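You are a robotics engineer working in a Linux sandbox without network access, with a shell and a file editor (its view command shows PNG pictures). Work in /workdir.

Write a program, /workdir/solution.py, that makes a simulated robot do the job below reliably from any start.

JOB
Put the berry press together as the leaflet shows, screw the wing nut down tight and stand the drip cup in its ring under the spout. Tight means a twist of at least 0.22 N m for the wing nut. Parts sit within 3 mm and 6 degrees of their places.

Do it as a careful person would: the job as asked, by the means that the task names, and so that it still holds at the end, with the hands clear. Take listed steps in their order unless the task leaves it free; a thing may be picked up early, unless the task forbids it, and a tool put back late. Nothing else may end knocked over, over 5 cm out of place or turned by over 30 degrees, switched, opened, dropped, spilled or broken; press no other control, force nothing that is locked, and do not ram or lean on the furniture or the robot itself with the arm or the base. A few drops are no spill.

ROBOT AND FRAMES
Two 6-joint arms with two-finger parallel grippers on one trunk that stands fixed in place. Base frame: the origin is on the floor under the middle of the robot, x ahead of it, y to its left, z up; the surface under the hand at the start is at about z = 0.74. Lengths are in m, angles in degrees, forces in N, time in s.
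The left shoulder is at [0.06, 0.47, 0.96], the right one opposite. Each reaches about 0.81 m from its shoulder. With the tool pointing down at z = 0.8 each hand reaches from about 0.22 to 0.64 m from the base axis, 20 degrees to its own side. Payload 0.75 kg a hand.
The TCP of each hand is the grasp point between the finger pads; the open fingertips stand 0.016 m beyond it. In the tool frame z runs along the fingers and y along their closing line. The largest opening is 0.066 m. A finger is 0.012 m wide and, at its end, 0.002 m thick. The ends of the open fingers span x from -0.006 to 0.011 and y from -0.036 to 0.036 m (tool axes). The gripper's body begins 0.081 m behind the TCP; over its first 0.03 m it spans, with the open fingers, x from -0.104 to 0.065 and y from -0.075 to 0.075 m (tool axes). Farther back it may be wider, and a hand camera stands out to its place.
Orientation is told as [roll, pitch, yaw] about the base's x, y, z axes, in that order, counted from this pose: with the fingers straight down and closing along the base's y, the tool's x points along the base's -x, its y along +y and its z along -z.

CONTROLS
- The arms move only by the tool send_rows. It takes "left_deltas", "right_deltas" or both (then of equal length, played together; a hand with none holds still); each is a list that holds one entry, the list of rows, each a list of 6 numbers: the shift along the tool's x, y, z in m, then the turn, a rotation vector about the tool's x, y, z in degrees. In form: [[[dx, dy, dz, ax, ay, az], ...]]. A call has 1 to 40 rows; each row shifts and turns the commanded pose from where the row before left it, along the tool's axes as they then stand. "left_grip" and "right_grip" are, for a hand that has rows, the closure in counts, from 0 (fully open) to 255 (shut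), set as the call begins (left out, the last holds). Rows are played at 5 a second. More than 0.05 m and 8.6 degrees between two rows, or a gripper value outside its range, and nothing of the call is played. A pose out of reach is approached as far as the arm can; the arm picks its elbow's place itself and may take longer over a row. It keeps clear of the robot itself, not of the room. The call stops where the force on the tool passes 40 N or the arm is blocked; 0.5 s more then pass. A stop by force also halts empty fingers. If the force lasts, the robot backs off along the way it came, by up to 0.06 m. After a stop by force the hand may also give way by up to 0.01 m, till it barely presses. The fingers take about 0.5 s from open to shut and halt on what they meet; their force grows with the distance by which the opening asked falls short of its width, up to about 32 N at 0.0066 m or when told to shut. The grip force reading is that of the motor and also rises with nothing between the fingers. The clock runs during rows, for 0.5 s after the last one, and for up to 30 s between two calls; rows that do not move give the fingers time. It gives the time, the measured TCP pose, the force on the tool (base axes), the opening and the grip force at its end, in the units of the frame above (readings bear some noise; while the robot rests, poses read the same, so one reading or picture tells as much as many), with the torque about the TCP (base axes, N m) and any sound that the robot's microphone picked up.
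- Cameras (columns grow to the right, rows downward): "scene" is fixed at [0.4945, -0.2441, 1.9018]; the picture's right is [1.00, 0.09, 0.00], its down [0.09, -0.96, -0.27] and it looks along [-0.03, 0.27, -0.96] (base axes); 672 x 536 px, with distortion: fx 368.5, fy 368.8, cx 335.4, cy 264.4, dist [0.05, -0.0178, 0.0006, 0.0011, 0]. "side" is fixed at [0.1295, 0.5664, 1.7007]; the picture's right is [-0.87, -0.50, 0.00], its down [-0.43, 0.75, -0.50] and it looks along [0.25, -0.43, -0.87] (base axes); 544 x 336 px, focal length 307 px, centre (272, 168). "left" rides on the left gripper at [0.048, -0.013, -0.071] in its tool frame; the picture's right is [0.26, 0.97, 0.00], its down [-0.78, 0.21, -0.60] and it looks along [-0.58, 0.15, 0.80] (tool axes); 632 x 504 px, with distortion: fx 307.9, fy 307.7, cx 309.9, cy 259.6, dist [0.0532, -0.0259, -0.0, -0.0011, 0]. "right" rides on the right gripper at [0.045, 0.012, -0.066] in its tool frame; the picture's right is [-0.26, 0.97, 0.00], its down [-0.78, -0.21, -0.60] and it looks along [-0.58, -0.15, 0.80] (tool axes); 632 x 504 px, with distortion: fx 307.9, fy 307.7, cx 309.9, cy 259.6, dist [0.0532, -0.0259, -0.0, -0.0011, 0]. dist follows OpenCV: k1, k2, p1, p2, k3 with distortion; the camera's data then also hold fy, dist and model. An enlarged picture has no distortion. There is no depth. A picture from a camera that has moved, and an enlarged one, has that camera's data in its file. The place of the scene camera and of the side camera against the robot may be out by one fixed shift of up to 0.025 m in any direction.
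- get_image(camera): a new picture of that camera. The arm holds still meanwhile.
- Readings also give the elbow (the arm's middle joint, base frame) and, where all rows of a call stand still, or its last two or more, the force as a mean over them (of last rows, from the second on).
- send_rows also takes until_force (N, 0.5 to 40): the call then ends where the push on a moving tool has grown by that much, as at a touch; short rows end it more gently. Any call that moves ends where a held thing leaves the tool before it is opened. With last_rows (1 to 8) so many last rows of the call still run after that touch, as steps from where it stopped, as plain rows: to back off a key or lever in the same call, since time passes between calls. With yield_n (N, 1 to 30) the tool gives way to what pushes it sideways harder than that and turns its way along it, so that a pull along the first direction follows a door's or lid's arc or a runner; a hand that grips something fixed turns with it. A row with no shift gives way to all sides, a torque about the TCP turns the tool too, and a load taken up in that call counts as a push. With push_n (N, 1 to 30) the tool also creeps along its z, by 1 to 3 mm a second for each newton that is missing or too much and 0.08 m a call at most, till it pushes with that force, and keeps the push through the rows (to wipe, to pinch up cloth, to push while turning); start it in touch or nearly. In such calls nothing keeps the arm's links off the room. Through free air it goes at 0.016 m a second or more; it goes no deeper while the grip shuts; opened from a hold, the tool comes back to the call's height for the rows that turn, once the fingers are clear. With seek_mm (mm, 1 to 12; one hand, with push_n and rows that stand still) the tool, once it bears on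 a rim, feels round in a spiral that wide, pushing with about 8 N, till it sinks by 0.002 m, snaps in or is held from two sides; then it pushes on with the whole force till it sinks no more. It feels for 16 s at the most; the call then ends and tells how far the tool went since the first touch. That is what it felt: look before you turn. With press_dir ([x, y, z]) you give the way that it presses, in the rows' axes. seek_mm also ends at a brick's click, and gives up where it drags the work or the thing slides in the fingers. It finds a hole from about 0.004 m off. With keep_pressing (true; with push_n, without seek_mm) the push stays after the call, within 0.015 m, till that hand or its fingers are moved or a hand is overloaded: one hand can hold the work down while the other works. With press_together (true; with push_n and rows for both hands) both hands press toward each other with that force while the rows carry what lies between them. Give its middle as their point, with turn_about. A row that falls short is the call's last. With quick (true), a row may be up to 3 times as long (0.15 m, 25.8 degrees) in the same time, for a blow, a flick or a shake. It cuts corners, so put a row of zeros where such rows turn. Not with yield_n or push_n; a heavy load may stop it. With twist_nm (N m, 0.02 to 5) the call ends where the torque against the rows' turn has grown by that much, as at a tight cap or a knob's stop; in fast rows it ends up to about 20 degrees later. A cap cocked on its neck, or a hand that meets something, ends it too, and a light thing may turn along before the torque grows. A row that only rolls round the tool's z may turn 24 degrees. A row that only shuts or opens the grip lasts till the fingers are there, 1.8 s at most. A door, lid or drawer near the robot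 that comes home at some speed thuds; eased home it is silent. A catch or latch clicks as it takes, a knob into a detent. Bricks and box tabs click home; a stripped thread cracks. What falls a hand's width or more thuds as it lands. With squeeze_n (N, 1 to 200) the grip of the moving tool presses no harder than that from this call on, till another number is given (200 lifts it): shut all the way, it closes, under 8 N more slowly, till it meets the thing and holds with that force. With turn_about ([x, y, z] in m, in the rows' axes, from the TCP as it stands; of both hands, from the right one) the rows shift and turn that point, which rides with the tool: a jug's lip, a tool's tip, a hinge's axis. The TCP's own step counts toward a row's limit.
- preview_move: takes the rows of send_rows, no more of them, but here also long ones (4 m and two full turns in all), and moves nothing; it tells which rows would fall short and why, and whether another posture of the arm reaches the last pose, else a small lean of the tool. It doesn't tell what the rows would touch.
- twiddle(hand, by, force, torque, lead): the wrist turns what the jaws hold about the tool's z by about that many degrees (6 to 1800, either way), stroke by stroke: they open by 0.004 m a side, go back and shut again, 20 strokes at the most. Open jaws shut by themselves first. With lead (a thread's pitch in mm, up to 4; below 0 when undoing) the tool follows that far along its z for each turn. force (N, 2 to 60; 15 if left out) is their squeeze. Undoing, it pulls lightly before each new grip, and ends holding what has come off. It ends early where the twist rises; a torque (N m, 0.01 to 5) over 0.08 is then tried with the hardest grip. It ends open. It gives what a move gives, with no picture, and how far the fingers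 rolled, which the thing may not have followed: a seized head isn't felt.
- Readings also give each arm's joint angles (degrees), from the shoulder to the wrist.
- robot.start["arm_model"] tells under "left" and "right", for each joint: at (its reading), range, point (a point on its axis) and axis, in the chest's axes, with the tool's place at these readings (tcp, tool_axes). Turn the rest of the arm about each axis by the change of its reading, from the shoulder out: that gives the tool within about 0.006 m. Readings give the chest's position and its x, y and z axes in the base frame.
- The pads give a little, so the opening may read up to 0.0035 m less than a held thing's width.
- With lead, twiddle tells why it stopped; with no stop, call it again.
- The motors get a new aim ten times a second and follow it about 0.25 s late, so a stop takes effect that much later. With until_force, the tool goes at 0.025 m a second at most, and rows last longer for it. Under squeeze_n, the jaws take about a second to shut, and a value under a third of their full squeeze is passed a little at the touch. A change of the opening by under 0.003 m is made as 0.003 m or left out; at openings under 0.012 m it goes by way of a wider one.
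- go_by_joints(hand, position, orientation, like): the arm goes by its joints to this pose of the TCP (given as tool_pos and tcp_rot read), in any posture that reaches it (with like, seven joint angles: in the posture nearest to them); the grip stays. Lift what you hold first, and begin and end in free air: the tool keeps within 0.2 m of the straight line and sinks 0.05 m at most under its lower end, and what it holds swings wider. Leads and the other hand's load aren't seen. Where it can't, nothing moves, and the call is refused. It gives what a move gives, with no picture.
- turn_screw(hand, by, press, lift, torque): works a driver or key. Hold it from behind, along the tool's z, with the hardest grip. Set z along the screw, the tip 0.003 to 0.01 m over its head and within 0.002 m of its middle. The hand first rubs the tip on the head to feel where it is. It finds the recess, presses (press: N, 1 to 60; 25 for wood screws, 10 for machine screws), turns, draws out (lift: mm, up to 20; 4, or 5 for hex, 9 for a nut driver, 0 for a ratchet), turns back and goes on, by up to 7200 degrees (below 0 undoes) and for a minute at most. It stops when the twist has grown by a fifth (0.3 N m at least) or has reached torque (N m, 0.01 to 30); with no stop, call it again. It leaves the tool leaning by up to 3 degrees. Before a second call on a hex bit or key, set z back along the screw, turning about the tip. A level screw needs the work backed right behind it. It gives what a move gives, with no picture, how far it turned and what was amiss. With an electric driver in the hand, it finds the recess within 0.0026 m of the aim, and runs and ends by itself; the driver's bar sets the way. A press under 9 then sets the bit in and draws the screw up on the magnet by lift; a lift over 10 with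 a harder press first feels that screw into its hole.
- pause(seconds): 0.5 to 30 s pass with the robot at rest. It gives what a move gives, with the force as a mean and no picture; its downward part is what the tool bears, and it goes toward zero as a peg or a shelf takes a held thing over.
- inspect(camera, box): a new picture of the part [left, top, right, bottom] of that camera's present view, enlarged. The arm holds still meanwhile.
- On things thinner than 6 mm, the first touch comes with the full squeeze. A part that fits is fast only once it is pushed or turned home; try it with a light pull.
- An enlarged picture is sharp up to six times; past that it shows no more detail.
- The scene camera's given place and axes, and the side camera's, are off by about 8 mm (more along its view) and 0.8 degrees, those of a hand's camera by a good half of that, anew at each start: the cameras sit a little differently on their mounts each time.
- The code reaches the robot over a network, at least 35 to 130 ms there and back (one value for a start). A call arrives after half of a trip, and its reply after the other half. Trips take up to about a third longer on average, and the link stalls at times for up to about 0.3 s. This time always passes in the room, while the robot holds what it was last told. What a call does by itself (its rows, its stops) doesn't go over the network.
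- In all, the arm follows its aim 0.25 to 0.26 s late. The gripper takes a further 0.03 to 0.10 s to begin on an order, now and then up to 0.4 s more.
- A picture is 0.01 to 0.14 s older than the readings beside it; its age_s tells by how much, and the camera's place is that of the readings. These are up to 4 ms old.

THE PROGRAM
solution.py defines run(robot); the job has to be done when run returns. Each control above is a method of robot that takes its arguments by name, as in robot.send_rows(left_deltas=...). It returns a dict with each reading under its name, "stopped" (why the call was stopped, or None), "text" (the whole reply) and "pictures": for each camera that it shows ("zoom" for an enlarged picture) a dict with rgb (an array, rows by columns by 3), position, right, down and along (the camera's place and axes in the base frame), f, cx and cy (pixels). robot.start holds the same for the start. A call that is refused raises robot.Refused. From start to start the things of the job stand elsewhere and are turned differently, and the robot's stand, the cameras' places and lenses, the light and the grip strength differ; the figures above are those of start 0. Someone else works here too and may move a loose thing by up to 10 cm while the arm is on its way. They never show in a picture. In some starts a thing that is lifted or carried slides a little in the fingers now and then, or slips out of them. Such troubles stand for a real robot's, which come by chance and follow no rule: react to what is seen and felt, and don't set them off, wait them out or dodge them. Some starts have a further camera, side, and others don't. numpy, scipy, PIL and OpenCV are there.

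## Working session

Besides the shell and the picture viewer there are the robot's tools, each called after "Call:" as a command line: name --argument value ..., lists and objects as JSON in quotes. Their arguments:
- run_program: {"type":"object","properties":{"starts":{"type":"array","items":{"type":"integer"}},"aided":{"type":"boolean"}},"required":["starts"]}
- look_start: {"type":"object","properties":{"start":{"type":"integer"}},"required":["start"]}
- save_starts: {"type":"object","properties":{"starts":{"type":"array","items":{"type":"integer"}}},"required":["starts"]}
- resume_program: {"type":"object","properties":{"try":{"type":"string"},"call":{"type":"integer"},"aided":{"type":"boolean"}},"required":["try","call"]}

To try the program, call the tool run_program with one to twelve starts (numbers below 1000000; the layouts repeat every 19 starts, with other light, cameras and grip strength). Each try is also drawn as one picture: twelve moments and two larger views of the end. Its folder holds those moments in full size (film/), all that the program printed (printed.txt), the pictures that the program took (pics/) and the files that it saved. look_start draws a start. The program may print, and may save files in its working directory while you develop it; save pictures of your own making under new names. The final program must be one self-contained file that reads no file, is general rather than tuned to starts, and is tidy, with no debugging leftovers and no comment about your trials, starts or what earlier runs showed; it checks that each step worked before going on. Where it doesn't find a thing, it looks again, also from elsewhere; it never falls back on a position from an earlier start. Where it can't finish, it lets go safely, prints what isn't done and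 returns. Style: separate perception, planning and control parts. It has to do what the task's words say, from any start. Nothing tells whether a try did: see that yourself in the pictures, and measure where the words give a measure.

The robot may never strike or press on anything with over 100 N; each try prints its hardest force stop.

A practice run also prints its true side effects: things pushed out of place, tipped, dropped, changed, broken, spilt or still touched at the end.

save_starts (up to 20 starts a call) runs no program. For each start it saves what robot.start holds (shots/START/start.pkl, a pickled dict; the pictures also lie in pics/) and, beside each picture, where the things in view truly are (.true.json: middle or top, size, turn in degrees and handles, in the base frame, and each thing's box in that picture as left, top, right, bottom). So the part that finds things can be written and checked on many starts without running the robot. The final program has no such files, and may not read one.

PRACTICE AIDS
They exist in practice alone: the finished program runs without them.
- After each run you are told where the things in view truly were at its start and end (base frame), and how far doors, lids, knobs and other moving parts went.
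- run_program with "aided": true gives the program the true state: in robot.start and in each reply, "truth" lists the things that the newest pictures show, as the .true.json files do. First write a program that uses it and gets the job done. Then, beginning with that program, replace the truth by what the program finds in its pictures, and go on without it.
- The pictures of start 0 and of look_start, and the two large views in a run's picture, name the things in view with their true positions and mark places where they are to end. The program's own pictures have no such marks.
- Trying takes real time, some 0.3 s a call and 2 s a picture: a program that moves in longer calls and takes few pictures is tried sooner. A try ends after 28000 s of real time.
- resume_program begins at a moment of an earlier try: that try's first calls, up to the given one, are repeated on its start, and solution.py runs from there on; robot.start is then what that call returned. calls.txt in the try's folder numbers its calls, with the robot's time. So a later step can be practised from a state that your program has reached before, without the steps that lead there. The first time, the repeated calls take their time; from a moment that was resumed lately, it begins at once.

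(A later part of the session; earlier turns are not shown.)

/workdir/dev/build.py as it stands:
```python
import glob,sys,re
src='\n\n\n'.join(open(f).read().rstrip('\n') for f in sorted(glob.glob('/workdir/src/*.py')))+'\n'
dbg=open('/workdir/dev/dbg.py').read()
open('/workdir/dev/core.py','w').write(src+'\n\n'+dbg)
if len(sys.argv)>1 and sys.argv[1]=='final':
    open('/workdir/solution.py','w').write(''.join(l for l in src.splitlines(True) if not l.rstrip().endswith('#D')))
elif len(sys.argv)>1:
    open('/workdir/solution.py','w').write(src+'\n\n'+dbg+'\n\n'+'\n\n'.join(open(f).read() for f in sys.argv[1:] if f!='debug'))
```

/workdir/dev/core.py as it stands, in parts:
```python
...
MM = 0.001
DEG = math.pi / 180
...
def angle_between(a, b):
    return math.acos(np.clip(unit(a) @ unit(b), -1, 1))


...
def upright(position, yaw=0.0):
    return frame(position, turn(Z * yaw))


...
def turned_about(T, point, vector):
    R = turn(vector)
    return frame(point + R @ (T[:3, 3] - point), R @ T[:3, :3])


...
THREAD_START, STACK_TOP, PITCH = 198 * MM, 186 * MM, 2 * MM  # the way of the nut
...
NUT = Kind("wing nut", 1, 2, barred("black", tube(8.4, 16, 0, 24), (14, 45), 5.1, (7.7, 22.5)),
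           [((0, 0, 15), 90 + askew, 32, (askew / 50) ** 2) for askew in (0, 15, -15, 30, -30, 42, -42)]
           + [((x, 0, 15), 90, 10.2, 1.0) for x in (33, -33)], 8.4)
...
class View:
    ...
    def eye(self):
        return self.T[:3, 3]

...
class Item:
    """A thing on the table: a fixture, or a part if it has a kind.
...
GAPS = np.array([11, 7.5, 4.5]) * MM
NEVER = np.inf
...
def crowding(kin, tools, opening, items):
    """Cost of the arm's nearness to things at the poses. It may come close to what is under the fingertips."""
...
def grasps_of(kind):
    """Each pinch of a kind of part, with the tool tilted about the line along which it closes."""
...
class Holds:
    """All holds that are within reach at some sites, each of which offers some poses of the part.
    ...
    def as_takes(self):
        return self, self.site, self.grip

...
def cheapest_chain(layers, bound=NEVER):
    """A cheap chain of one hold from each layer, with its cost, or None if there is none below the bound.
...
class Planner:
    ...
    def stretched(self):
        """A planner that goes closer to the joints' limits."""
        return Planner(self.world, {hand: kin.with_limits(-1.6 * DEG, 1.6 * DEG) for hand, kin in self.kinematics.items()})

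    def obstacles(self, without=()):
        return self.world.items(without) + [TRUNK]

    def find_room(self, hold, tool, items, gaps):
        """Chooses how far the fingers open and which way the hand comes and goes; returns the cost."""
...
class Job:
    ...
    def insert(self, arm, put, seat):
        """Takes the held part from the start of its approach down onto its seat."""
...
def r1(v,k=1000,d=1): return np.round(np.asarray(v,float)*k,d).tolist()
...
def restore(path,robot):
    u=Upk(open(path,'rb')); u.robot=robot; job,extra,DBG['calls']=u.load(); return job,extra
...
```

```bash
cd /workdir; cat src/15_kinematics.py; sed -n 1,120p src/42_planner.py; sed -n 476,535p src/42_planner.py
```

```text
TOOL_DOWN = np.diag([-1.0, 1.0, -1.0])
JOINT_READINGS = [0, 1, 3, 4, 5, 6]


def tool_frame(position, degrees):
    return frame(position, Rotation.from_euler("xyz", degrees, degrees=True).as_matrix() @ TOOL_DOWN)


class Kinematics:
    """Closed-form kinematics of one arm, measured from the robot's arm model.

    All joint angles are counted so that both arms have the same formulas.
    """

    def __init__(self, model, chest):
        points, axes = np.array(model["point"]), np.array(model["axis"])
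        side = np.sign(axes[0, 2])
        self.signs = np.array([side, 1, 1, side, 1, side])
        self.shoulder = points[1] + np.round(chest, 3)
        upper, lower = points[3] - points[1], points[5] - points[3]
        self.upper, self.lower = np.linalg.norm(upper), np.linalg.norm(lower)
        self.hand = np.linalg.norm(np.array(model["tcp"]) - points[5])
        self.bend = self.joints(model["at"])[2] - angle_between(upper, lower)
        limits = np.sort(np.array(model["range"])[JOINT_READINGS] * self.signs[:, None], axis=1) * DEG
        self.low, self.high = limits[:, 0].copy(), limits[:, 1].copy()
        self.low[2], self.low[4] = self.bend + 8 * DEG, 8 * DEG

    def joints(self, reading):
        return np.array(reading, float)[JOINT_READINGS] * self.signs * DEG

    def chain(self, q):
        """Tool pose, with a point on each joint's axis and the axes."""
        R = turn(Z * q[0])
        elbow = self.shoulder + R @ [math.sin(q[1] + self.bend), 0, math.cos(q[1] + self.bend)] * self.upper
        forearm = R @ turn(Y * (q[1] + q[2]))
        wrist = elbow + forearm[:, 2] * self.lower
        rolled = forearm @ turn(Z * q[3])
        tool = rolled @ turn(Y * q[4]) @ turn(Z * q[5])
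        points = np.array([self.shoulder, self.shoulder, elbow, wrist, wrist, wrist])
        axes = np.array([Z, R[:, 1], R[:, 1], forearm[:, 2], rolled[:, 1], tool[:, 2]])
        return frame(wrist + tool[:, 2] * self.hand, tool), points, axes

    def forward(self, q):
        return self.chain(q)[0]

    def jacobian(self, q):
        T, points, axes = self.chain(q)
        return np.c_[np.cross(axes, T[:3, 3] - points), axes].T

    def solve(self, T):
        """Joint angles (elbow up) for one pose or a stack; nan where the wrist is out of reach."""
        offset = T[..., :3, 3] - T[..., :3, 2] * self.hand - self.shoulder
        swing = np.arctan2(offset[..., 1], offset[..., 0])
        out, span = np.hypot(offset[..., 0], offset[..., 1]), np.linalg.norm(offset, axis=-1)
        cosine = (span ** 2 - self.upper ** 2 - self.lower ** 2) / (2 * self.upper * self.lower)
        fold = np.arccos(np.where(np.abs(cosine) <= 1, cosine, np.nan))
        lean = np.arctan2(out, offset[..., 2]) - np.arctan2(self.lower * np.sin(fold),
                                                             self.upper + self.lower * np.cos(fold))
        cs, ss, cp, sp = np.cos(swing), np.sin(swing), np.cos(lean + fold), np.sin(lean + fold)
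        forearm = np.stack([np.stack([cs * cp, ss * cp, -sp], -1), np.stack([-ss, cs, 0 * cs], -1),
                            np.stack([cs * sp, ss * sp, cp], -1)], -2)
        W = forearm @ T[..., :3, :3]
        return np.stack([swing, lean - self.bend, fold + self.bend, np.arctan2(W[..., 1, 2], W[..., 0, 2]),
                         np.arccos(np.clip(W[..., 2, 2], -1, 1)), np.arctan2(W[..., 2, 1], -W[..., 2, 0])], -1)

    def with_limits(self, low, high):
        """The same arm with its joints' limits moved by these amounts."""
        other = copy.copy(self)
        other.low, other.high = self.low + low, self.high + high
        return other

    def outreach(self, q):
        """How far the wrist is ahead of the axis of the first joint."""
        return self.upper * np.sin(q[..., 1] + self.bend) + self.lower * np.sin(q[..., 1] + q[..., 2])

    def margin(self, q):
        """Least distance of any joint from its limit; -1 for a pose out of reach."""
        return np.nan_to_num(np.minimum(q - self.low, self.high - q).min(-1), nan=-1.0)
# ======================================================================================
# Planning: grasps, reach and clearance
# ======================================================================================

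TRUNK = Item(Shape({None: [box((-300, 175), (-620, 620), (500, 838))]}), np.eye(4))
APPROACH = 40 * MM
GAPS = np.array([11, 7.5, 4.5]) * MM
NEVER = np.inf
RELAY_COST = 1.5
HOOK_DEPTH = 5 * MM
HOISTED_Z = TABLE_Z + 0.35


def posture_cost(kin, tools):
    """How awkward it is for an arm to take these poses; NEVER where it cannot."""
    q = kin.solve(tools)
    fold, roll, pitch = (q[..., 2] - kin.bend) / DEG, np.abs(q[..., 3]) / DEG, q[..., 4] / DEG
    able = (kin.margin(q) > 3.5 * DEG) & (fold > 18) & (fold < 138) & (roll < 125) & (pitch > 14)
    cost = (np.maximum(50 - fold, 0) / 28) ** 2 + (np.maximum(35 - pitch, 0) / 25) ** 2 + 0.3 * (roll / 90) ** 2
    return np.where(able, cost, NEVER)


def backed(tool, distance):
    return shifted(tool, -distance * tool[:3, 2])


def clearance(points, radii, items, floor=TABLE_Z, enough=40 * MM):
    """The least gap between the balls and the items or the table, for each row of balls."""
    gaps = np.minimum(points[..., 2] - radii - floor, enough)
    radii = np.broadcast_to(radii, gaps.shape)
    for item in items:
        near = np.linalg.norm(points - item.middle, axis=-1) < item.shape.radius + radii + enough
        if near.any():
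            gaps[near] = np.minimum(gaps[near], item.distance(points[near]) - radii[near])
    return gaps.min(-1)


def hand_at(tools, opening):
    """The hand's balls at each of the poses."""
    middles, radii = hand_balls(round(min(opening, FULL_OPENING) / MM))
    return np.array([apply(T, middles) for T in tools]), radii


def arm_at(kin, tools, opening):
    """The balls of the hand and the forearm at each of the poses."""
    points, radii = hand_at(tools, opening)
    forearms = [np.linspace(*kin.chain(q)[1][2:4], 7)[1:-1] for q in kin.solve(np.array(tools))]
    return np.concatenate([points, forearms], axis=1), np.r_[radii, np.full(5, FOREARM_RADIUS)]


def crowding(kin, tools, opening, items):
    """Cost of the arm's nearness to things at the poses. It may come close to what is under the fingertips."""
    points, radii = arm_at(kin, tools, opening)
    points = np.array([points, points + 4.5 * MM * Z]).reshape(2, -1, 3)
    touch, gap = clearance(points, np.tile(radii, len(tools)), items, enough=10 * MM)
    if touch < 0.4 * MM or gap < 1.2 * MM:
        return NEVER
    return (max(5 * MM - gap, 0) / (3 * MM)) ** 2 + (10 * MM - gap) / (16 * MM)


class Grasps:
    """Ways to hold a part: poses of the tool in the part's frame, widths and costs."""

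    def __init__(self, rows):
        self.tools, self.widths, self.costs = map(np.array, zip(*rows))


@functools.lru_cache(maxsize=None)
def grasps_of(kind):
    """Each pinch of a kind of part, with the tool tilted about the line along which it closes."""
    rows, body = [], Item(kind.shape, np.eye(4))
    tilts = np.arange(-135, 136, 7.5) if kind is STAVE else np.arange(-60, 61, 5)
    for (point, closing, width, cost), tilt in itertools.product(kind.pinches, tilts * DEG):
        across = turn(Z * (closing or 0) * DEG) @ X
        ahead = turn(across * tilt) @ -Z
        R, pad = np.c_[np.cross(across, ahead), across, ahead], np.array(point) * MM
        pad[2] = max(pad[2], (1.6 + 7 * math.cos(tilt) + 5 * abs(math.sin(tilt))) * MM)
        if kind is STAVE and closing and abs(tilt) > 25 * DEG:
            pad[0] = -3 * MM * np.sign(ahead[0])
        tool = frame(pad - R @ PAD, R)
        if clearance(*hand_at([tool], (width + 3) * MM), [body], -NEVER)[0] > 0:
            out_of_sight = apply(inverse(tool), body.middle)[0] < -40 * MM
            rows.append((tool, width * MM, cost + 1.5 * out_of_sight))
    return Grasps(rows)


@functools.lru_cache(maxsize=None)
def touches():
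    """Poses of the tool in which the lowest corner of its shut fingertips, or of an open one, is at the origin."""
    rows = []
    for bearing, tilt, roll in itertools.product(range(0, 360, 12), range(22, 56, 4), range(0, 360, 30)):
        R = turn(Z * bearing * DEG) @ turn(Y * tilt * DEG) @ turn(Z * roll * DEG) @ TOOL_DOWN
        corner = FINGERTIP - np.sign(R[2].round(3)) * [4.8 * MM, 1.7 * MM, 0]
        rows += [(frame(-R @ (corner + side * FULL_OPENING / 2 * Y), R), abs(side) * FULL_OPENING, 0.0)
                 for side in (-1, 0, 1) if side * R[2, 1] < 0.01]
    return Grasps(rows)


class Hold:
    """One way for an arm to take a part at a site or leave it there, where the part has the given pose.

    A skewed tool is turned about the vertical, so that its closing fingers swivel the part.
    Checking adds the fingers' opening, the direction in which the hand has room, and the steps of a lift or drag.
    """

    def __init__(self, hand, site, pose, grasp, width, skew):
        self.hand, self.site, self.pose, self.grasp, self.width, self.skew = hand, site, pose, grasp, width, skew
        self.opening, self.room, self.lift, self.cost = None, None, None, NEVER

    def tool(self, pose):
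        return turned_about(pose @ self.grasp, apply(pose @ self.grasp, PAD), Z * self.skew)


class Holds:
    """All holds that are within reach at some sites, each of which offers some poses of the part.

    Reach, also along the displacements in way, is reckoned at once. check(hold) adds the cost of crowding on demand.
    """

    def __init__(self, kinematics, grasps, sites, poses, way, check, skews=(0.0,)):

    def route(self, arm, target):
        """Joint vectors that take an arm to the target's, high over the table and clear of everything.

        A held part is given room to swivel in the fingers.
        """
        start, items = arm.aimed_q, self.obstacles([arm.held])
        middles, radii = hand_balls(round(arm.opening / MM))
        if arm.held is not None:
            carried = apply(inverse(arm.grasp), arm.held.kind.points[::2])
            droop = 2 * MM + 0.25 * np.linalg.norm(carried - PAD, axis=1)
            middles, radii = np.vstack([middles, carried]), np.r_[radii, droop]
        radii = np.r_[radii, np.full(3, 45 * MM)]

        def slack(path):
            count = np.ceil(np.abs(np.diff(path, axis=0)).max(1) / (3 * DEG)).astype(int) + 1
            chains = [arm.kin.chain(q) for a, b, n in zip(path, path[1:], count) for q in np.linspace(a, b, n)]
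            points = np.array([np.vstack([apply(T, middles), np.linspace(joints[2], joints[3], 4)[1:]])
                               for T, joints, _ in chains])
            gaps = clearance(points, radii, items, TABLE_Z + 75 * MM, 30 * MM)
            way = np.r_[0, np.cumsum(np.linalg.norm(np.diff(points[:, 0], axis=0), axis=1))]
            needed = np.minimum(gaps[0] + 0.2 * way, gaps[-1] + 0.2 * (way[-1] - way)) - 2 * MM
            return (gaps - np.minimum(needed, 25 * MM)).min()

        lifts = np.array([(0, up, fold, 0, 0, 0) for up, fold in ((0, 0), (-9, 0), (-20, 10), (-22, 0), (-42, 22))]) * DEG
        paths = [np.array([start, start + a, target + b, target]) for a in lifts for b in lifts]
        paths = sorted((path for path in paths if arm.kin.margin(path[1:3]).min() > 0 and path[1:3, 2].max() < 152 * DEG
                        and arm.kin.outreach(path[1:3]).min() > 0.09),
                       key=lambda path: np.abs(np.diff(path[:, :3], axis=0)).max(1).sum())
        rated = []
        for path in paths:
            rated.append((slack(path), path))
            if rated[-1][0] >= 0:
                break
        worst, path = max(rated, key=lambda pair: pair[0], default=(-NEVER, None))
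        if worst < -12 * MM:
            raise Trouble(f"there is no clear way for the {arm.name} arm")
        return path[1:]

    def vantages(self, arm, point, distance, margin):
        """Poses of the tool, with their costs, from which its camera looks at a point."""
        cameras = []
        for slope, azimuth, roll in itertools.product((12, 28, 44), range(0, 360, 30), range(0, 360, 30)):
            R = turn(Z * azimuth * DEG) @ turn(Y * slope * DEG) @ turn(Z * roll * DEG) @ TOOL_DOWN
            cameras.append(frame(point - distance * R[:, 2], R @ turn(-X * 14 * DEG)))
        tools = np.array(cameras) @ inverse(arm.camera)
        costs = posture_cost(arm.kin, tools)
        for k in np.flatnonzero(costs < NEVER):
            if clearance(*hand_at(tools[k:k + 1], arm.opening), self.obstacles(), TABLE_Z + 50 * MM, margin)[0] < margin:
                costs[k] = NEVER
        return tools[costs < NEVER], costs[costs < NEVER]

    def new_vantage(self, arm, point, distance, visited):
        """Joint angles for a look at a point, as unlike the visited ones as can be."""
        tools, costs = self.vantages(arm, point, distance, 50 * MM)
        if not len(tools):
            raise Trouble(f"the {arm.name} hand cannot get a view")
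        joints = arm.kin.solve(tools)
        novelty = [np.linalg.norm(np.minimum(np.abs(joints - q), 60 * DEG), axis=1) for q in visited]
        return joints[np.argmin(costs - (1.5 * np.min(novelty, axis=0) if visited else -np.abs(joints[:, 5])))]
```

```bash
cd /workdir; for r in runs/05[3-6]_*; do echo $r; grep "\] W" $r/log.txt | cut -c1-80 | tr '\n' ';' | sed 's/\[[0-9]* c[0-9]*\] W//g' | cut -c1-1500; echo; done; tail -5 runs/056_*/calls.txt | cut -c1-400; cat dev/e_tight.py; grep -n "class Spy" -A32 dev/*.py | grep -v core.py | head -60
```

```text
runs/053_start73
 -10 got -9.8 tq 0.05 nut nan 31.0 ; -11.5 got -11.4 tq 0.035 nut -1.3 31.0 ; -13.0 got -13.1 tq 0.01 nut -1.3 30.7 ; -14.5 got -14.0 tq 0.105 nut -1.3 30.7 ; -16.0 got -14.8 tq 0.175 nut -1.3 30.7 ; -17.5 got -15.7 tq 0.265 nut 0.7 30.7 ; -19.0 got -16.7 tq 0.315 nut -1.9 30.7 ; -20.5 got -18.0 tq 0.375 nut -0.6 30.7 ; -22.0 got -19.6 tq 0.345 nut -3.3 30.7 ; -23.5 got -21.4 tq 0.3 nut -1.7 30.9 ; -25.0 got -22.9 tq 0.335 nut -4.4 31.0 ; -26.5 got -24.5 tq 0.315 nut -2.6 31.2 ; -28.0 got -26.2 tq 0.3 nut -3.1 31.3 ; -29.5 got -27.8 tq 0.295 nut -3.5 31.3 ; -31.0 got -29.4 tq 0.255 nut -4.0 31.3 ; -32.5 got -31.1 tq 0.2 nut -4.8 31.5 ; -34.0 got -32.5 tq 0.23 nut -4.7 31.5 ; -35.5 got -34.3 tq 0.215 nut -4.9 31.6 ; -37.0 got -36.0 tq 0.195 nut -5.0 31.6 ; -38.5 got -37.6 tq 0.155 nut -5.0 31.5 ; -40.0 got -39.2 tq 0.135 nut -5.1 31.5 ; -41.5 got -40.9 tq 0.115 nut -4.6 31.3 ; -43.0 got -42.4 tq 0.125 nut -5.0 31.3 ; -44.5 got -44.0 tq 0.085 nut -5.5 31.2 ; -46.0 got -45.9 tq 0.015 nut -5.1 31.0 ; -47.5 got -47.2 tq 0.06 nut -5.6 30.9 ; -49.0 got -47.8 tq 0.175 nut -5.6 30.9 ; -50.5 got -48.7 tq 0.31 nut -5.7 30.9 ; -52.0 got -49.2 tq 0.425 nut -6.0 30.9 ; -53.5 got -49.8 tq 0.515 nut -6.9 30.9 ; -55.0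 got -50.8 tq 0.63 nut -7.4 30.9 ; -35.0 got -35.9 tq -0.21 nut nan 31.6 ; -32.5 got -33.5 tq -0.13 nut nan 31.5 ; -30.0 got -30.8 tq -0.125 nut nan 31.3 ; -27.5 got -27.8 tq -0.055 nut nan 31.0 ; -25.0 got -24.7 tq 0.035 nut nan 30.7 ; -22.5 got -23.4 tq -0.09 nut -8.3 30.7 ; -2

runs/054_start64
 start diff -16.9; 30 got 30.3 tq 0.02 diff -16.4; 28 got 28.4 tq 0.05 diff -16.5; 26 got 27.8 tq 0.17 diff -16.6; 24 got 26.1 tq 0.265 diff -18.3; 22 got 24.2 tq 0.295 diff -20.0; 20 got 22.5 tq 0.33 diff -21.7; 18 got 21.1 tq 0.39 diff -23.3; 16 got 19.3 tq 0.49 diff -25.0; 14 got 17.7 tq 0.53 diff -26.5; 12 got 16.3 tq 0.63 diff -27.8; -31.5 got -34.9 tq -0.54 diff -29.0; -28.0 got -30.7 tq -0.395 diff -24.7; -24.5 got -26.4 tq -0.245 diff -20.4; -21.0 got -22.6 tq -0.215 diff -17.6; -17.5 got -19.0 tq -0.175 diff -14.0; -14.0 got -15.0 tq -0.13 diff -9.9; -10.5 got -11.3 tq -0.1 diff -6.1; -7.0 got -7.2 tq -0.045 diff -2.1; -3.5 got -4.0 tq -0.075 diff 0.9; 0.0 got -0.2 tq -0.05 diff 4.8; 3.5 got 3.7 tq 0.015 diff 8.5; 7.0 got 7.3 tq -0.015 diff 8.5; 10.5 got 10.7 tq -0.02 diff 8.2; 14.0 got 14.1 tq -0.015 diff 8.0; 17.5 got 17.7 tq -0.02 diff 8.3; 21.0 got 21.3 tq 0.025 diff 8.5; 24.5 got 24.8 tq -0.02 diff 8.7; 28.0 got 28.4 tq -0.015 diff 8.8; 31.5 got 31.9 tq -0.01 diff 8.8; 35.0 got 35.3 tq -0.01 diff 8.7; 38.5 got 38.7 tq -0.01 diff 8.9; 42.0 got 42.1 tq -0.035 diff 8.9; 45.5 got 45.8 tq -0.005 diff 9.1; 49.0 got 49.2 tq -0.01 diff 9.0; 52.5 got 52.5 tq -0.035 diff 9.0; 56.0 got 56.0 tq -0.02 diff 9.2; 59.5 got 59.5 tq -0.02 diff 8.9; 63.0 got 63.3 tq -0.03 diff 9.1; 66.5 got 66.6 tq -0.02 diff 8.7; 70.0 got 69.9 tq -0.015 diff 8.7; 121.5 got 121.1 tq 0.025 diff 9.2; 118.0 got 117.9 tq 0.01 diff 9.6; 114.5 got 114.3 tq -0.015 diff 10.0; 111.0 got 111.0 tq -0.005 dif

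runs/055_start63

runs/056_start55
 start diff -27.5; 32 got 31.8 tq 0.02 diff -27.2; 30.5 got 30.6 tq 0.01 diff -27.2; 29.0 got 29.0 tq 0.04 diff -27.1; 27.5 got 27.5 tq 0.035 diff -27.2; 26.0 got 26.7 tq 0.08 diff -27.2; 24.5 got 26.4 tq 0.28 diff -27.2; 23.0 got 25.9 tq 0.39 diff -27.8; 21.5 got 25.2 tq 0.55 diff -28.4; 20.0 got 24.2 tq 0.65 diff -29.2; 18.5 got 23.2 tq 0.68 diff -30.2; 17.0 got 22.1 tq 0.745 diff -31.2;

888 1666.8 s pause
889 1668.4 s pause
890 1668.5 s get_image
891 1671.7 s send_rows
892 1674.0 s send_rows
import traceback
def run(robot):
    DBG['keep']=False
    job,ex=restore('/workdir/runs/043_start46/ck0905_nut_on.pkl',Spy(robot))
    try:
        goal=[g for g in job.goals if g.kind is NUT][0]
        job.persist("tightening", functools.partial(job.tighten, goal.part), 5)
        goal=job.goals[-1]; job.persist(goal.name, functools.partial(job.advance, goal), 20); job.finish()
    except Exception: log(traceback.format_exc()); print('EXC')
--
dev/dbg.py:16:class Spy:
dev/dbg.py-17-    def __init__(s,robot): s.r=robot; s.start=robot.start; s.Refused=robot.Refused
dev/dbg.py-18-    def __getattr__(s,name):
dev/dbg.py-19-        def f(**k):
dev/dbg.py-20-            DBG['calls']+=1; r=getattr(s.r,name)(**k)
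dev/dbg.py-21-            if r.get('truth'): DBG['truth']=r['truth']
dev/dbg.py-22-            if name=='send_rows': DBG['r']=r
dev/dbg.py-23-            return r
dev/dbg.py-24-        return f
dev/dbg.py-25-NAME={k.name:k for k in KINDS}; NAME['basket stave']=STAVE; NAME['steel hoop']=HOOP
dev/dbg.py-26-def describe(chain):
dev/dbg.py-27-    f=lambda T:f"{math.copysign(angle_between(T[:3,2],-Z),T[2,0])/DEG:.0f}"
dev/dbg.py-28-    def one(h):
dev/dbg.py-29-        s=h.site; n=('at'+str(r1(s.middle[:2],100,0)).replace('.0','').replace(' ','') if isinstance(s,Item) else s.name.replace('stave ','S')[:5] if s.name else ('lie' if s.seat[2,2]<.5 else 'spot')+str(r1(s.seat[:2,3],100,0)).replace('.0','').replace(' ',''))
dev/dbg.py-30-        if h.lift is not None and len(h.lift)==1: return f"DRAG o{h.opening*1000:.0f} {n}:{h.hand[0]} {h.cost:.1f} r{np.linalg.norm((h.pose[:3,3]-s.middle)[:2])*1000:.0f} t{f(h.tool(h.pose))} by{r1(h.lift[0][:2],1000,0)}"
dev/dbg.py-31-        return f"{n}:{h.hand[0]} {h.cost:.1f} w{h.width*1000:.0f}z{apply(h.grasp,PAD)[2]*1000:.0f} t{f(h.tool(h.pose))}"+(f" sk{h.skew/DEG:.0f}" if h.skew else '')+f" o{h.opening*1000:.0f}"+(' up' if h.room@h.tool(h.pose)[:3,2]>-.999 else '')
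dev/dbg.py-32-    return ' > '.join(one(h) for h in chain)
dev/dbg.py-33-def true_of(kind,point):
dev/dbg.py-34-    c=[t for t in DBG['truth'] or [] if NAME.get(t['name']) is kind]
dev/dbg.py-35-    return min(c,key=lambda t:np.linalg.norm(point-t['centre'])) if c else None
dev/dbg.py-36-def check_truth(job,part,tag,T=None):
dev/dbg.py-37-    T=part.T if T is None else T; m=apply(T,part.shape.middle); t=true_of(part.kind,m)
dev/dbg.py-38-    if t: log('  TRUE',tag,'est-true',r1(m-t['centre']),'tilt',round(angle_between(T[:3,2],Z)/DEG,1),t['tilt'],'dyaw',round(wrap(heading(T)/DEG-t['yaw'],180),1) if part.kind.fold else '')
dev/dbg.py-39-class Pk(pickle.Pickler):
dev/dbg.py-40-    def persistent_id(s,o):
dev/dbg.py-41-        if isinstance(o,Spy): return 'robot'
dev/dbg.py-42-        if isinstance(o,(type,Shape,Kind)):
dev/dbg.py-43-            for k in KINDS:
dev/dbg.py-44-                if o is k.shape: return 'shape:'+k.name
dev/dbg.py-45-            for n,v in globals().items():
dev/dbg.py-46-                if v is o and getattr(o,'__module__',__name__)==__name__: return n
dev/dbg.py-47-class Upk(pickle.Unpickler):
dev/dbg.py-48-    def persistent_load(s,n): return s.robot if n=='robot' else NAME[n[6:]].shape if n.startswith('shape:') else globals()[n]
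```

```bash
cd /workdir; sed -n 120,330p src/42_planner.py
```

```text
    def __init__(self, kinematics, grasps, sites, poses, way, check, skews=(0.0,)):
        self.grasps, self.sites, self.poses = grasps, sites, np.concatenate(poses)
        self.check, self.checked = check, {}
        up = np.einsum("kj,gji->kgi", self.poses[:, 2, :3], grasps.tools[:, :3, :3])
        heights = self.poses[:, 2] @ grasps.tools[:, :, 3].T - TABLE_Z
        k, g = np.nonzero((up[..., 2] < -math.cos(73 * DEG)) & ((up @ BULGES.T).min(-1) + heights > 17 * MM))
        leaning = (np.arccos(np.minimum(-up[k, g, 2], 1)) / (50 * DEG)) ** 2 * np.where(up[k, g, 0] < 0, 1.2, 0.7)
        columns = []
        for hand, skew in itertools.product(kinematics, skews):
            tools = self.poses[k] @ grasps.tools[g]
            pads = tools[:, :3] @ np.r_[PAD, 1]
            tools[:, :3, :3] = turn(Z * skew) @ tools[:, :3, :3]
            tools[:, :3, 3] = pads - tools[:, :3, :3] @ PAD
            costs = np.zeros(len(k))
            for step in (np.eye(4), *way):
                able = costs < NEVER
                costs[able] = np.maximum(costs[able], posture_cost(kinematics[hand], step @ tools[able]))
            costs += leaning + grasps.costs[g] / 2 + abs(skew) / (25 * DEG)
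            columns.append(np.c_[costs, k, 2 * g + HANDS.index(hand), np.full(len(k), skew)][costs < NEVER])
        self.cost, pose, grip, self.skew = np.concatenate(columns).T.copy()
        self.pose, self.grip = pose.astype(int), grip.astype(int)
        self.site = np.repeat(np.arange(len(sites)), [len(offer) for offer in poses])[self.pose]

    def confirm(self, n):
        """An entry as a hold, with its full cost."""
        if n not in self.checked:
            g, hand = divmod(self.grip[n], 2)
            hold = Hold(HANDS[hand], self.sites[self.site[n]], self.poses[self.pose[n]], self.grasps.tools[g],
                        self.grasps.widths[g], self.skew[n])
            self.cost[n] += self.check(hold)
            hold.cost, self.checked[n] = self.cost[n], hold
        return self.checked[n]

    def prefer(self, tool):
        """Makes the holds dearer the more their tool is turned from the given pose, if there is one."""
        if tool is not None:
            turned = self.poses[self.pose, :3, :3] @ self.grasps.tools[self.grip // 2, :3, :3]
            self.cost += 0.5 * np.minimum(np.linalg.norm(turned - tool[:3, :3], axis=(1, 2)), 1)

    def as_takes(self):
        return self, self.site, self.grip

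    def as_puts(self):
        return self, self.grip, self.site


def cheapest_chain(layers, bound=NEVER):
    """A cheap chain of one hold from each layer, with its cost, or None if there is none below the bound.

    A layer has holds, and for each the numbers that link it to the layers before and after.
    """
    if not all(len(holds.cost) for holds, _, _ in layers):
        return None, NEVER
    nodes, best = 1 + max(links.max() for _, *both in layers for links in both), (None, NEVER)
    for tries in itertools.count():
        totals, onward = [], np.zeros(nodes)
        for holds, before, after in reversed(layers):
            totals.insert(0, holds.cost + onward[after])
            onward = np.full(nodes, NEVER)
            np.minimum.at(onward, before, totals[0])
        if onward.min() >= min(bound, best[1] - 0.2 - 0.01 * tries):
            return best
        node, entries = onward.argmin(), []
        for (holds, before, after), total in zip(layers, totals):
            entries.append((holds, np.where(before == node, total, NEVER).argmin()))
            node = after[entries[-1][1]]
        if all(holds.confirm(n).cost < NEVER for holds, n in entries[:1] + entries[:0:-1]):
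            chain = [holds.confirm(n) for holds, n in entries]
            if sum(hold.cost for hold in chain) < min(bound, best[1]):
                best = chain, sum(hold.cost for hold in chain)


class Planner:
    """Plans chains of holds: take, put on a free spot, take again, and so on, and put in place."""

    def __init__(self, world, kinematics):
        self.world, self.kinematics = world, kinematics

    def stretched(self):
        """A planner that goes closer to the joints' limits."""
        return Planner(self.world, {hand: kin.with_limits(-1.6 * DEG, 1.6 * DEG) for hand, kin in self.kinematics.items()})

    def obstacles(self, without=()):
        return self.world.items(without) + [TRUNK]

    def find_room(self, hold, tool, items, gaps):
        """Chooses how far the fingers open and which way the hand comes and goes; returns the cost."""
        kin, back, best = self.kinematics[hold.hand], -tool[:3, 2], NEVER
        directions = [(0, back)] + [(0.3, unit(back + Z)), (0.5, Z)] * bool(back[2] < 0.95)
        for k, gap in enumerate(gaps + 14 * MM * abs(math.sin(hold.skew))):
            opening = min(hold.width + 2 * gap, FULL_OPENING)
            there = crowding(kin, [tool], opening, items) if 0.35 * k < best else NEVER
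            for extra, direction in directions:
                tools = [shifted(tool, APPROACH * share * direction) for share in (0, 0.3, 0.65, 1.2)]
                postures = posture_cost(kin, np.array(tools))
                extra += 0.35 * k + postures.max() - min(postures.min(), 100)
                if extra + there < best:
                    cost = extra + max(there, crowding(kin, tools[1:], opening, items))
                    if cost < best:
                        best, hold.opening, hold.room = cost, opening, direction
        return best

    def find_lift(self, hold, tool, pose, items):
        """Chooses the steps by which the part is lifted clear; returns the cost."""
        kin, points = self.kinematics[hold.hand], apply(pose, hold.site.kind.points)
        touching = min(clearance(points, 0.0, items), 1 * MM) - 1 * MM
        outward = unit((points.mean(0) - self.world.press[:3, 3]) * [1, 1, 0])
        inward = unit((kin.shoulder - points.mean(0)) * [1, 1, 0])
        firsts = (12 * MM * Z, -25 * MM * tool[:3, 2], 30 * MM * outward + 6 * MM * Z, 20 * MM * inward + 8 * MM * Z)
        for k, first in enumerate(firsts):
            hold.lift = [first, first + 25 * MM * Z, first + 55 * MM * Z]
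            tools = [shifted(tool, step) for step in hold.lift]
            if (posture_cost(kin, np.array(tools)).max() < NEVER
                    and clearance(points + np.array([first / 2] + hold.lift)[:, None], 0.0, items).min() > touching
                    and crowding(kin, tools, hold.width, items) < NEVER):
                return 0.4 * k
        return NEVER

    def takes(self, parts, hands=HANDS):
        """The holds that pick up one of the parts where it is."""
        kind, levels = parts[0].kind, {part: self.world.misfit(part.kind, part.T) * Z for part in parts}

        def check(hold):
            pose, others = shifted(hold.pose, -levels[hold.site]), self.obstacles([hold.site])
            tool = hold.tool(pose)
            swivelled = tool @ inverse(hold.grasp)
            if hold.skew and (kind is STAVE and pose[2, 2] > 0.5 and hold.width > 20 * MM
                              or clearance(apply(swivelled, kind.points) + 3 * MM * Z, 0.0, others) < 1 * MM):
                return NEVER
            cost = self.find_room(hold, tool, others + [Item(kind.shape, pose)], GAPS)
            return cost + self.find_lift(hold, tool, swivelled, others) if cost < NEVER else NEVER

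        skews = np.array([0, 13, -13, 26, -26, 39, -39] if kind in (STAVE, HOOP) else [0]) * DEG
        return Holds({hand: self.kinematics[hand] for hand in hands}, grasps_of(kind), parts,
                     [part.T @ kind.turns for part in parts], [], check, skews)

    def take_cost(self, part):
        return cheapest_chain([self.takes([part]).as_takes()])[1]

    def puts(self, goals, items, hands=HANDS, grasps=None):
        """The holds that set a part down at one of the goals, which differ only in their seats.

        A stave that is held by the narrow edges of its tenon is too wobbly for its pocket.
        """
        kind, way = goals[0].kind, goals[0].way()

        def check(hold):
            kin, tool = self.kinematics[hold.hand], hold.tool(hold.pose)
            wobbly = kind is STAVE and hold.width > 20 * MM and apply(hold.grasp, PAD)[2] > SHOULDER
            if wobbly and hold.site.in_press or np.abs(np.diff(kin.solve(np.array(way) @ tool), axis=0)).max() > 60 * DEG:
                return NEVER
            cost = self.find_room(hold, tool, items + [Item(kind.shape, hold.pose)], GAPS[1:])
            return max(cost, crowding(kin, np.array(way) @ tool, hold.width, items)) if cost < NEVER else NEVER

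        return Holds({hand: self.kinematics[hand] for hand in hands}, grasps or grasps_of(kind), goals,
                     [goal.seat @ goal.turns for goal in goals], way, check)

    def hardest_first(self, goals):
        """Sorts the goals of one step so that those come first which their neighbours would hinder most."""
        def hardship(goal):
            neighbours = [Item(other.kind.shape, other.seat) for other in goals if other is not goal]
            alone, among = (cheapest_chain([self.puts([goal], self.obstacles() + extra).as_puts()])[1]
                            for extra in ([], neighbours))
            return min(among, 6) + min(alone, 9)

        if len(goals) > 1:
            goals = sorted(goals, key=hardship, reverse=True)
            del goals[0].approach[0]
        return goals

    def plan(self, goal, parts, hands=HANDS, near=None, away=()):
        """The cheapest chain of holds that brings one of the parts to the goal, or None.

        First holds that are turned like the tool's pose near are preferred. If points are given
        in away, the part first goes to a free spot far from them.
        """
        items = self.obstacles(parts if len(parts) == 1 else ())
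        takes, puts = self.takes(parts, hands), self.puts([goal], items)
        takes.prefer(near)
        best, cost = (None, NEVER) if len(away) else cheapest_chain([takes.as_takes(), puts.as_puts()])
        if cost < 4 or None in (cheapest_chain([takes.as_takes()])[0], cheapest_chain([puts.as_puts()])[0]):
            return best
        spots = self.free_spots(goal.kind, items, any(part.T[2, 2] < 0.9 for part in parts), away)
        spots = self.puts(spots, items) if spots else None
        for relays in (1, 2) if spots else ():
            layers = [takes.as_takes()] + [spots.as_puts(), spots.as_takes()] * relays + [puts.as_puts()]
            chain, total = cheapest_chain(layers, cost - relays * (RELAY_COST + 0.5))
            if chain:
                best, cost = chain, total + relays * RELAY_COST
        return best

    def plan_held(self, arm, goal, direct):
        """The hold with which an arm can leave the part as it has it, at the goal or else on a free spot; or None."""
        items, grasp = self.obstacles([arm.held]), Grasps([(arm.grasp, arm.take.width, 0)])
        chain = cheapest_chain([self.puts([goal], items, [arm.name], grasp).as_puts()])[0] if direct else None
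        spots = [] if chain else self.free_spots(goal.kind, items, True)
        if spots:
            down = self.puts(spots, items, [arm.name], grasp).as_puts()
            onward = [self.puts(spots, items).as_takes(), self.puts([goal], items).as_puts()]
            chain = cheapest_chain([down] + onward)[0] or cheapest_chain([down])[0]
        return chain[0] if chain else None

    def raised(self, arm, T):
        """The pose over a given one from which even a hanging hoop clears the press, or the highest in reach."""
        tools = np.array([shifted(T, rise * Z) for rise in np.linspace(0, max(HOISTED_Z - T[2, 3], 0), 12)])
        return tools[np.cumprod(posture_cost(arm.kin, tools[1:]) < NEVER).sum()]

    def way_back(self, arm):
        """Poses of the tool that lay the held part down where it was, and the level direction away from its far end.

        As the part may hang down, they lead from above onto an arc round that end.
```

```bash
cd /workdir; cat dev/pa.sh; ls dev; ls shots | tr '\n' ' '; sed -n 1,60p dev/plan_all.py 2>/dev/null; cat src/36_world.py | sed -n 1,80p
```

```text
export OMP_NUM_THREADS=1; cd /workdir; python3 dev/build.py
(timeout ${T:-570} python3 dev/dry.py "list($1)[::2]" $2 > /tmp/p1 2>&1 & timeout ${T:-570} python3 dev/dry.py "list($1)[1::2]" $2 > /tmp/p2 2>&1; wait); cat /tmp/p1 /tmp/p2
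__pycache__
a.png
armfit.py
armfit0.py
armfit2.py
armobs.pkl
b.png
baseD.pkl
baseD2.pkl
basefit.py
build.py
bundle.py
colors.py
cols.pkl
core.py
dbg.py
det.py
det0.png
det1.png
det10.png
det11.png
det12.png
det13.png
det14.png
det15.png
det16.png
det17.png
det18.png
det2.png
det3.png
det4.png
det5.png
det6.png
det7.png
det8.png
det9.png
dimfit.py
dry.py
e_ahead.py
e_board.py
e_cal.py
e_crank.py
e_creep.py
e_cup.py
e_droop.py
e_full.py
e_ins.py
e_margin.py
e_mosaic.py
e_nut.py
e_parts.py
e_stack.py
e_step.py
e_tight.py
e_undo.py
e_zoom.py
e_zoom2.py
ed.py
exp.py
ff.py
fingerfit.py
fits.pkl
grid.py
hv.py
kin.py
lag.py
lag2.py
lg.sh
lib0.py
m.py
m0.png
m1.png
m2.png
m3.png
m4.png
mont.py
mos.py
mos0.pkl
mos1.pkl
mos10.pkl
mos11.pkl
mos12.pkl
mos13.pkl
mos14.pkl
mos15.pkl
mos16.pkl
mos17.pkl
mos18.pkl
mos2.pkl
mos3.pkl
mos4.pkl
mos5.pkl
mos6.pkl
mos7.pkl
mos8.pkl
mos9.pkl
pa.sh
partfit.py
pc.py
plan.py
reach.py
rect.py
remos.py
sfit.py
sn.py
stat.py
stavefit.py
t.py
t2.py
t3.py
t4.py
top.py
tt.py
tw.pkl
tw.py
tw2.py
tw3.py
tw4.py
viz.py
which.txt
why.py
world0.pkl
world1.pkl
world10.pkl
world11.pkl
world12.pkl
world13.pkl
world14.pkl
world15.pkl
world16.pkl
world17.pkl
world18.pkl
world2.pkl
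world3.pkl
world4.pkl
world5.pkl
world6.pkl
world7.pkl
world8.pkl
world9.pkl
worlds.py
wrench.py
z2.py
z3.py
z4.py
0 1 10 1000 1001 1002 1003 11 12 13 14 15 16 17 18 19 2 20 21 22 3 30 31 38 4 5 50000 50001 57 6 7 777777 777778 8 9 class Item:
    """A thing on the table: a fixture, or a part if it has a kind.

    A placed part is built in. A fresh one has been measured from close by.
    """

    def __init__(self, shape, T, kind=None):
        self.shape, self.T, self.kind = shape, T, kind
        self.placed = False
        self.fresh = False

    @property
    def middle(self):
        return apply(self.T, self.shape.middle)

    def distance(self, points):
        return self.shape.distance(apply(inverse(self.T), points))


class World:
    """What is known of the things on the table. letdowns holds the parts that were not where they seemed to be."""

    def __init__(self, calibration):
        self.calibration = calibration
        self.fixtures, self.parts, self.extent = [], [], np.zeros((0, 2))
        self.press_item = Item(PRESS_BULK, calibration.press)
        self.letdowns = []

    @property
    def press(self):
        return self.calibration.press

    def move_press(self, T):
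        for part in self.parts:
            if part.placed:
                part.T = T @ inverse(self.press) @ part.T
        self.calibration.press = T

    def loose(self, kind):
        return [part for part in self.parts if part.kind is kind and not part.placed]

    def lacks(self, kind):
        return sum(part.kind is kind for part in self.parts) < kind.count

    def recall(self, parts):
        """Takes parts that are lacking to be where they were last, unless they have been missed there from close by."""
        for part in parts:
            free = all(other.distance(apply(part.T, part.kind.points)).min() > -3 * MM
                       and np.linalg.norm(other.middle - part.middle) > 20 * MM for other in self.parts)
            if free and self.lacks(part.kind) and part not in self.letdowns:
                part.fresh = False
                self.parts.append(part)

    def items(self, without=()):
        self.press_item.T = self.press
        return [item for item in [self.press_item] + self.fixtures + self.parts if item not in without]

    def sights(self, without=()):
        """Shapes and poses of what may hide something."""
        return [(item.shape, item.T) for item in self.items(without)]

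    def note_extent(self, points=np.zeros((0, 2))):
        """Whatever lies between things that stand on the table, or between points of it, is table too."""
        feet = [apply(item.T, item.shape.solids[0].corners) for item in self.items() if not item.placed]
        points = np.vstack([self.extent, points] + [foot[foot[:, 2] < TABLE_Z + 12 * MM, :2] for foot in feet])
        self.extent = points[ConvexHull(points).vertices]

    def on_table(self, points, margin=10 * MM):
        sides = ConvexHull(self.extent).equations
        return (points[:, :2] @ sides[:, :2].T + sides[:, 2]).max(1) < -margin

    def ground(self, points, slabs_only=False):
        """Height of the table, or of a low fixture on it, under each point."""
        levels = TABLE_Z + np.arange(0.5, 22) * MM
        probes = np.repeat(np.array(points, float)[..., None, :], len(levels), axis=-2)
        probes[..., 2] = levels
        inside = np.any([solid.distance(apply(inverse(item.T), probes)) < 0 for item in self.items(self.parts)
                         for solid in item.shape.solids[:1 if slabs_only else None]], axis=0)
        return TABLE_Z + (inside * np.arange(1, len(levels) + 1)).max(-1) * MM
```

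```bash
cd /workdir; cat dev/dry.py; cat > dev/wr_cov.py <<'EOF'
import sys; sys.path.insert(0,'dev')
from core import *
import glob
class Rb:
    def __init__(s,st): s.start=st
seen=set()
for f in sorted(glob.glob('runs/*/ck*_nut_on.pkl'))[::-1]:
    s=int(f.split('start')[1].split('/')[0])
    if s%19 in seen: continue
    try: job,ex=restore(f,None)
    except Exception as e: continue
    seen.add(s%19)
    pl=job.planner.stretched(); nut=[g for g in job.goals if g.kind is NUT][0].part
    P=job.world.press; out=[]
    for yaw in range(0,180,12):
        nut.T=upright(P[:3,3]+STACK_TOP*Z,yaw*DEG)
        way=[turned_about(np.eye(4),nut.middle,-a*DEG*Z) for a in (15,30)]
        items=pl.obstacles([nut])
        def check(hold):
            tool=hold.tool(hold.pose)
            if hold.width<20*MM: return NEVER
            c=pl.find_room(hold,tool,items+[Item(NUT.shape,hold.pose)],GAPS)
            return max(c,crowding(pl.kinematics[hold.hand],np.array(way)@tool,hold.width,items)) if c<NEVER else NEVER
        ch,c=cheapest_chain([Holds(pl.kinematics,grasps_of(NUT),[nut],[nut.T@NUT.turns],way,check).as_takes()])
        out.append('--' if ch is None else f"{ch[0].hand[0]}{angle_between(ch[0].tool(ch[0].pose)[:3,2],-Z)/DEG:.0f}/{c:.0f}")
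    print(s%19,s,r1(P[:2,3],100,0),' '.join(out),flush=True)
EOF
export OMP_NUM_THREADS=1; python3 dev/build.py; timeout 550 python3 dev/wr_cov.py
```

```text
# dry run of the job's planning logic; argv: seeds (layout = seed % 19; seeds >= 19 shuffle some parts), cost limit
import sys; sys.path.insert(0,'dev')
from plan import *
import core
core.log=lambda *a:None
class Dry(Job):
    def __init__(s,w,lim):
        s.world,s.planner,s.active,s.tight,s.troubles=w,Planner(w,KIN),None,False,[]; s.arms={}; s.out=[]; s.n=0; s.lim=lim
    def prepare(s):
        s.goals=[g for step in leaflet_goals(s.world.press) for g in s.planner.hardest_first(step)]; return True
    def approach(s,plan,parts):
        t=time.time(); c=plan(parts); t=time.time()-t
        if c and (max(h.cost for h in c)>s.lim or len(c)>4 or len(c)==1 or t>15 or len(getattr(plan,'keywords',{}).get('away',()))): s.out.append(f'{parts[0].kind.name[:6]} '+describe(c)[:150]+f' {t:.0f}s')
        return c
    def pick(s,take): s.part=take.site
    def put(s,put,goal):
        s.n+=1; s.part.T=put.pose; s.part.placed=put.site.in_press; put.site.part=s.part
    def drag(s,h): h.site.T=shifted(h.site.T,h.lift[0])
    def survey(s,wanted=None): pass
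    def tighten(s,nut): s.planner.crank(nut.T[:3,3]); return True
def shuffle(w,seed):
    r=np.random.default_rng(seed)
    for part in r.choice(w.parts,6,replace=False):
        if part.T[2,2]<.9: continue
        for _ in range(30):
            T=moved(part.T,np.r_[r.uniform(.04,.1)*unit(np.r_[r.standard_normal(2),0]),0,0,r.uniform(-.6,.6)])
            if not(.23<T[0,3]<.72 and abs(T[1,3])<.68): continue
            T=w.rest(part.kind,T,T[:3,3]+9*Z); p=apply(T,part.kind.points); p[:,2]=np.maximum(p[:,2],p[:,2].min()+.004)
            if T[2,2]>.99 and clearance(p,0.,w.items([part]))>.003 and min((q.distance(T[None,:3,3]+.004*Z)[0] for q in w.parts if q is not part))>part.kind.radius*.5 and min(np.linalg.norm((T[:3,3]-k.shoulder)[:2]) for k in KIN.values())<.73: part.T=T; break
def topple(w,seed):
    r=np.random.default_rng(seed+1000)
    for part in r.choice(w.loose(STAVE),2,replace=False):
        for _ in range(30):
            c=part.middle+r.uniform(0,.06)*unit(np.r_[r.standard_normal(2),0]); c[2]=TABLE_Z
            if not(.23<c[0]<.72 and abs(c[1])<.68) or min(np.linalg.norm((c-k.shoulder)[:2]) for k in KIN.values())>.70: continue
            R0=turn(Z*r.uniform(0,6.28))@turn((Y if r.random()<.65 else X)*90*DEG); ax=np.cross(R0[:,2],Z); best=None
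            for a in np.arange(-30,31,3)*DEG:
                R=turn(ax*a)@R0; T=frame(c-R@STAVE.shape.middle,R); p=apply(T,STAVE.points); T=shifted(T,Z*(w.ground(p)-p[:,2]).max())
                h=apply(T,[0,0,.033])[2]
                if best is None or h<best[0]: best=(h,T)
            T=best[1]; p=apply(T,STAVE.points)
            if min(q.distance(p).min() for q in w.parts if q is not part)>.002 and w.press_item.distance(p+.003*Z).min()>0 and w.fixtures[-1].distance(p).min()>.003: part.T=T; break
if __name__=='__main__':
  for s in eval(sys.argv[1]):
    w=load(s%19); t=time.time()
    if s>=19: shuffle(w,s)
    if s>=57: topple(w,s)
    j=Dry(w,float(sys.argv[2])); res='ok'
    try: j.assemble()
    except Trouble as e: res=f'FAIL {e} {[(q.kind.name[:6],r1(q.middle[:2],100,0)) for q in w.loose(next(g for g in j.goals if g.part is None).kind)]}'
    print(s,res,f'{time.time()-t:.0f}s moves',j.n,*('\n   '+o for o in j.out),flush=True)
16 73 [44.0, 22.0] l0/0 l0/0 l0/0 l0/0 l0/0 l0/0 l0/0 l0/0 l0/0 l0/0 l0/0 l0/0 l0/0 l0/0 l0/0
8 65 [53.0, 2.0] l45/1 l35/1 l35/1 r45/1 r45/1 r40/1 r45/1 r45/1 r50/1 l45/1 l35/1 l35/1 l35/1 l45/1 l35/1
7 64 [39.0, -3.0] r15/0 r10/0 r15/0 r10/0 r10/0 r10/0 r10/0 r10/0 r10/0 r10/0 r10/0 r15/0 l25/0 l20/0 l25/0
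6 63 [43.0, 12.0] l0/0 l0/0 l0/0 l0/0 l0/0 l0/0 l0/0 l0/0 l0/0 l0/0 l0/0 l0/0 l0/0 l0/0 l0/0
5 62 [44.0, 22.0] l0/0 l0/0 l0/0 l0/0 l0/0 l0/0 l0/0 l0/0 l0/0 l0/0 l0/0 l0/0 l0/0 l0/0 l0/0
4 61 [44.0, 12.0] l0/0 l0/0 l0/0 l0/0 l0/0 l0/0 l0/0 l0/0 l0/0 l0/0 l0/0 l0/0 l0/0 l0/0 l0/0
3 60 [38.0, 7.0] l0/0 l0/0 l0/0 l0/0 l0/0 l0/0 l0/0 l0/0 l0/0 l0/0 l0/0 l0/0 l0/0 l0/0 l0/0
2 59 [44.0, 12.0] l0/0 l0/0 l0/0 l0/0 l0/0 l0/0 l0/0 l0/0 l0/0 l0/0 l0/0 l0/0 l0/0 l0/0 l0/0
17 55 [44.0, -8.0] r10/0 r10/0 r10/0 r10/0 r10/0 r10/0 r10/0 r10/0 r10/0 r10/0 r10/0 r15/0 r15/0 r15/0 r15/0
1 58 [44.0, 2.0] l20/0 l25/0 l25/0 r35/1 r30/0 r25/0 r35/0 l25/1 l25/0 l20/0 l20/0 l20/0 l20/0 l20/0 l20/0
0 57 [44.0, 2.0] l20/0 l25/0 l25/0 r35/1 r25/0 r25/0 r35/0 l25/1 l25/0 l25/0 l20/0 l20/0 l20/0 l20/0 l20/0
18 56 [44.0, 2.0] l25/0 l25/0 l25/0 r35/1 r25/1 r25/0 r25/0 l25/1 l25/0 l20/0 l20/0 l20/0 l20/0 l20/0 l20/0
15 53 [43.0, -8.0] r10/0 r10/0 r10/0 r5/0 r10/0 r5/0 r5/0 r10/0 r10/0 r10/0 r10/0 r10/0 r10/0 r5/0 r10/0
14 52 [43.0, 11.0] l0/0 l0/0 l0/0 l0/0 l0/0 l0/0 l0/0 l0/0 l0/0 l0/0 l0/0 l0/0 l0/0 l0/0 l0/0
13 51 [43.0, 12.0] l0/0 l0/0 l0/0 l0/0 l0/0 l0/0 l0/0 l0/0 l0/0 l0/0 l0/0 l0/0 l0/0 l0/0 l0/0
12 50 [43.0, 12.0] l0/0 l0/0 l0/0 l0/0 l0/0 l0/0 l0/0 l0/0 l0/0 l0/0 l0/0 l0/0 l0/0 l0/0 l0/0
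11 49 [44.0, -14.0] r0/0 r0/0 r0/0 r0/0 r0/0 r0/0 r0/0 r0/0 r0/0 r0/0 r0/0 r0/0 r0/0 r0/0 r0/0
10 48 [45.0, 12.0] l0/0 l0/0 l0/0 l0/0 l0/0 l0/0 l0/0 l0/0 l0/0 l0/0 l0/0 l0/0 l0/0 l0/0 l0/0
9 47 [44.0, -8.0] r10/0 r10/0 r10/0 r10/0 r10/0 r10/0 r10/0 r10/0 r10/0 r10/0 r10/0 r15/0 r15/0 r15/0 r15/0
```

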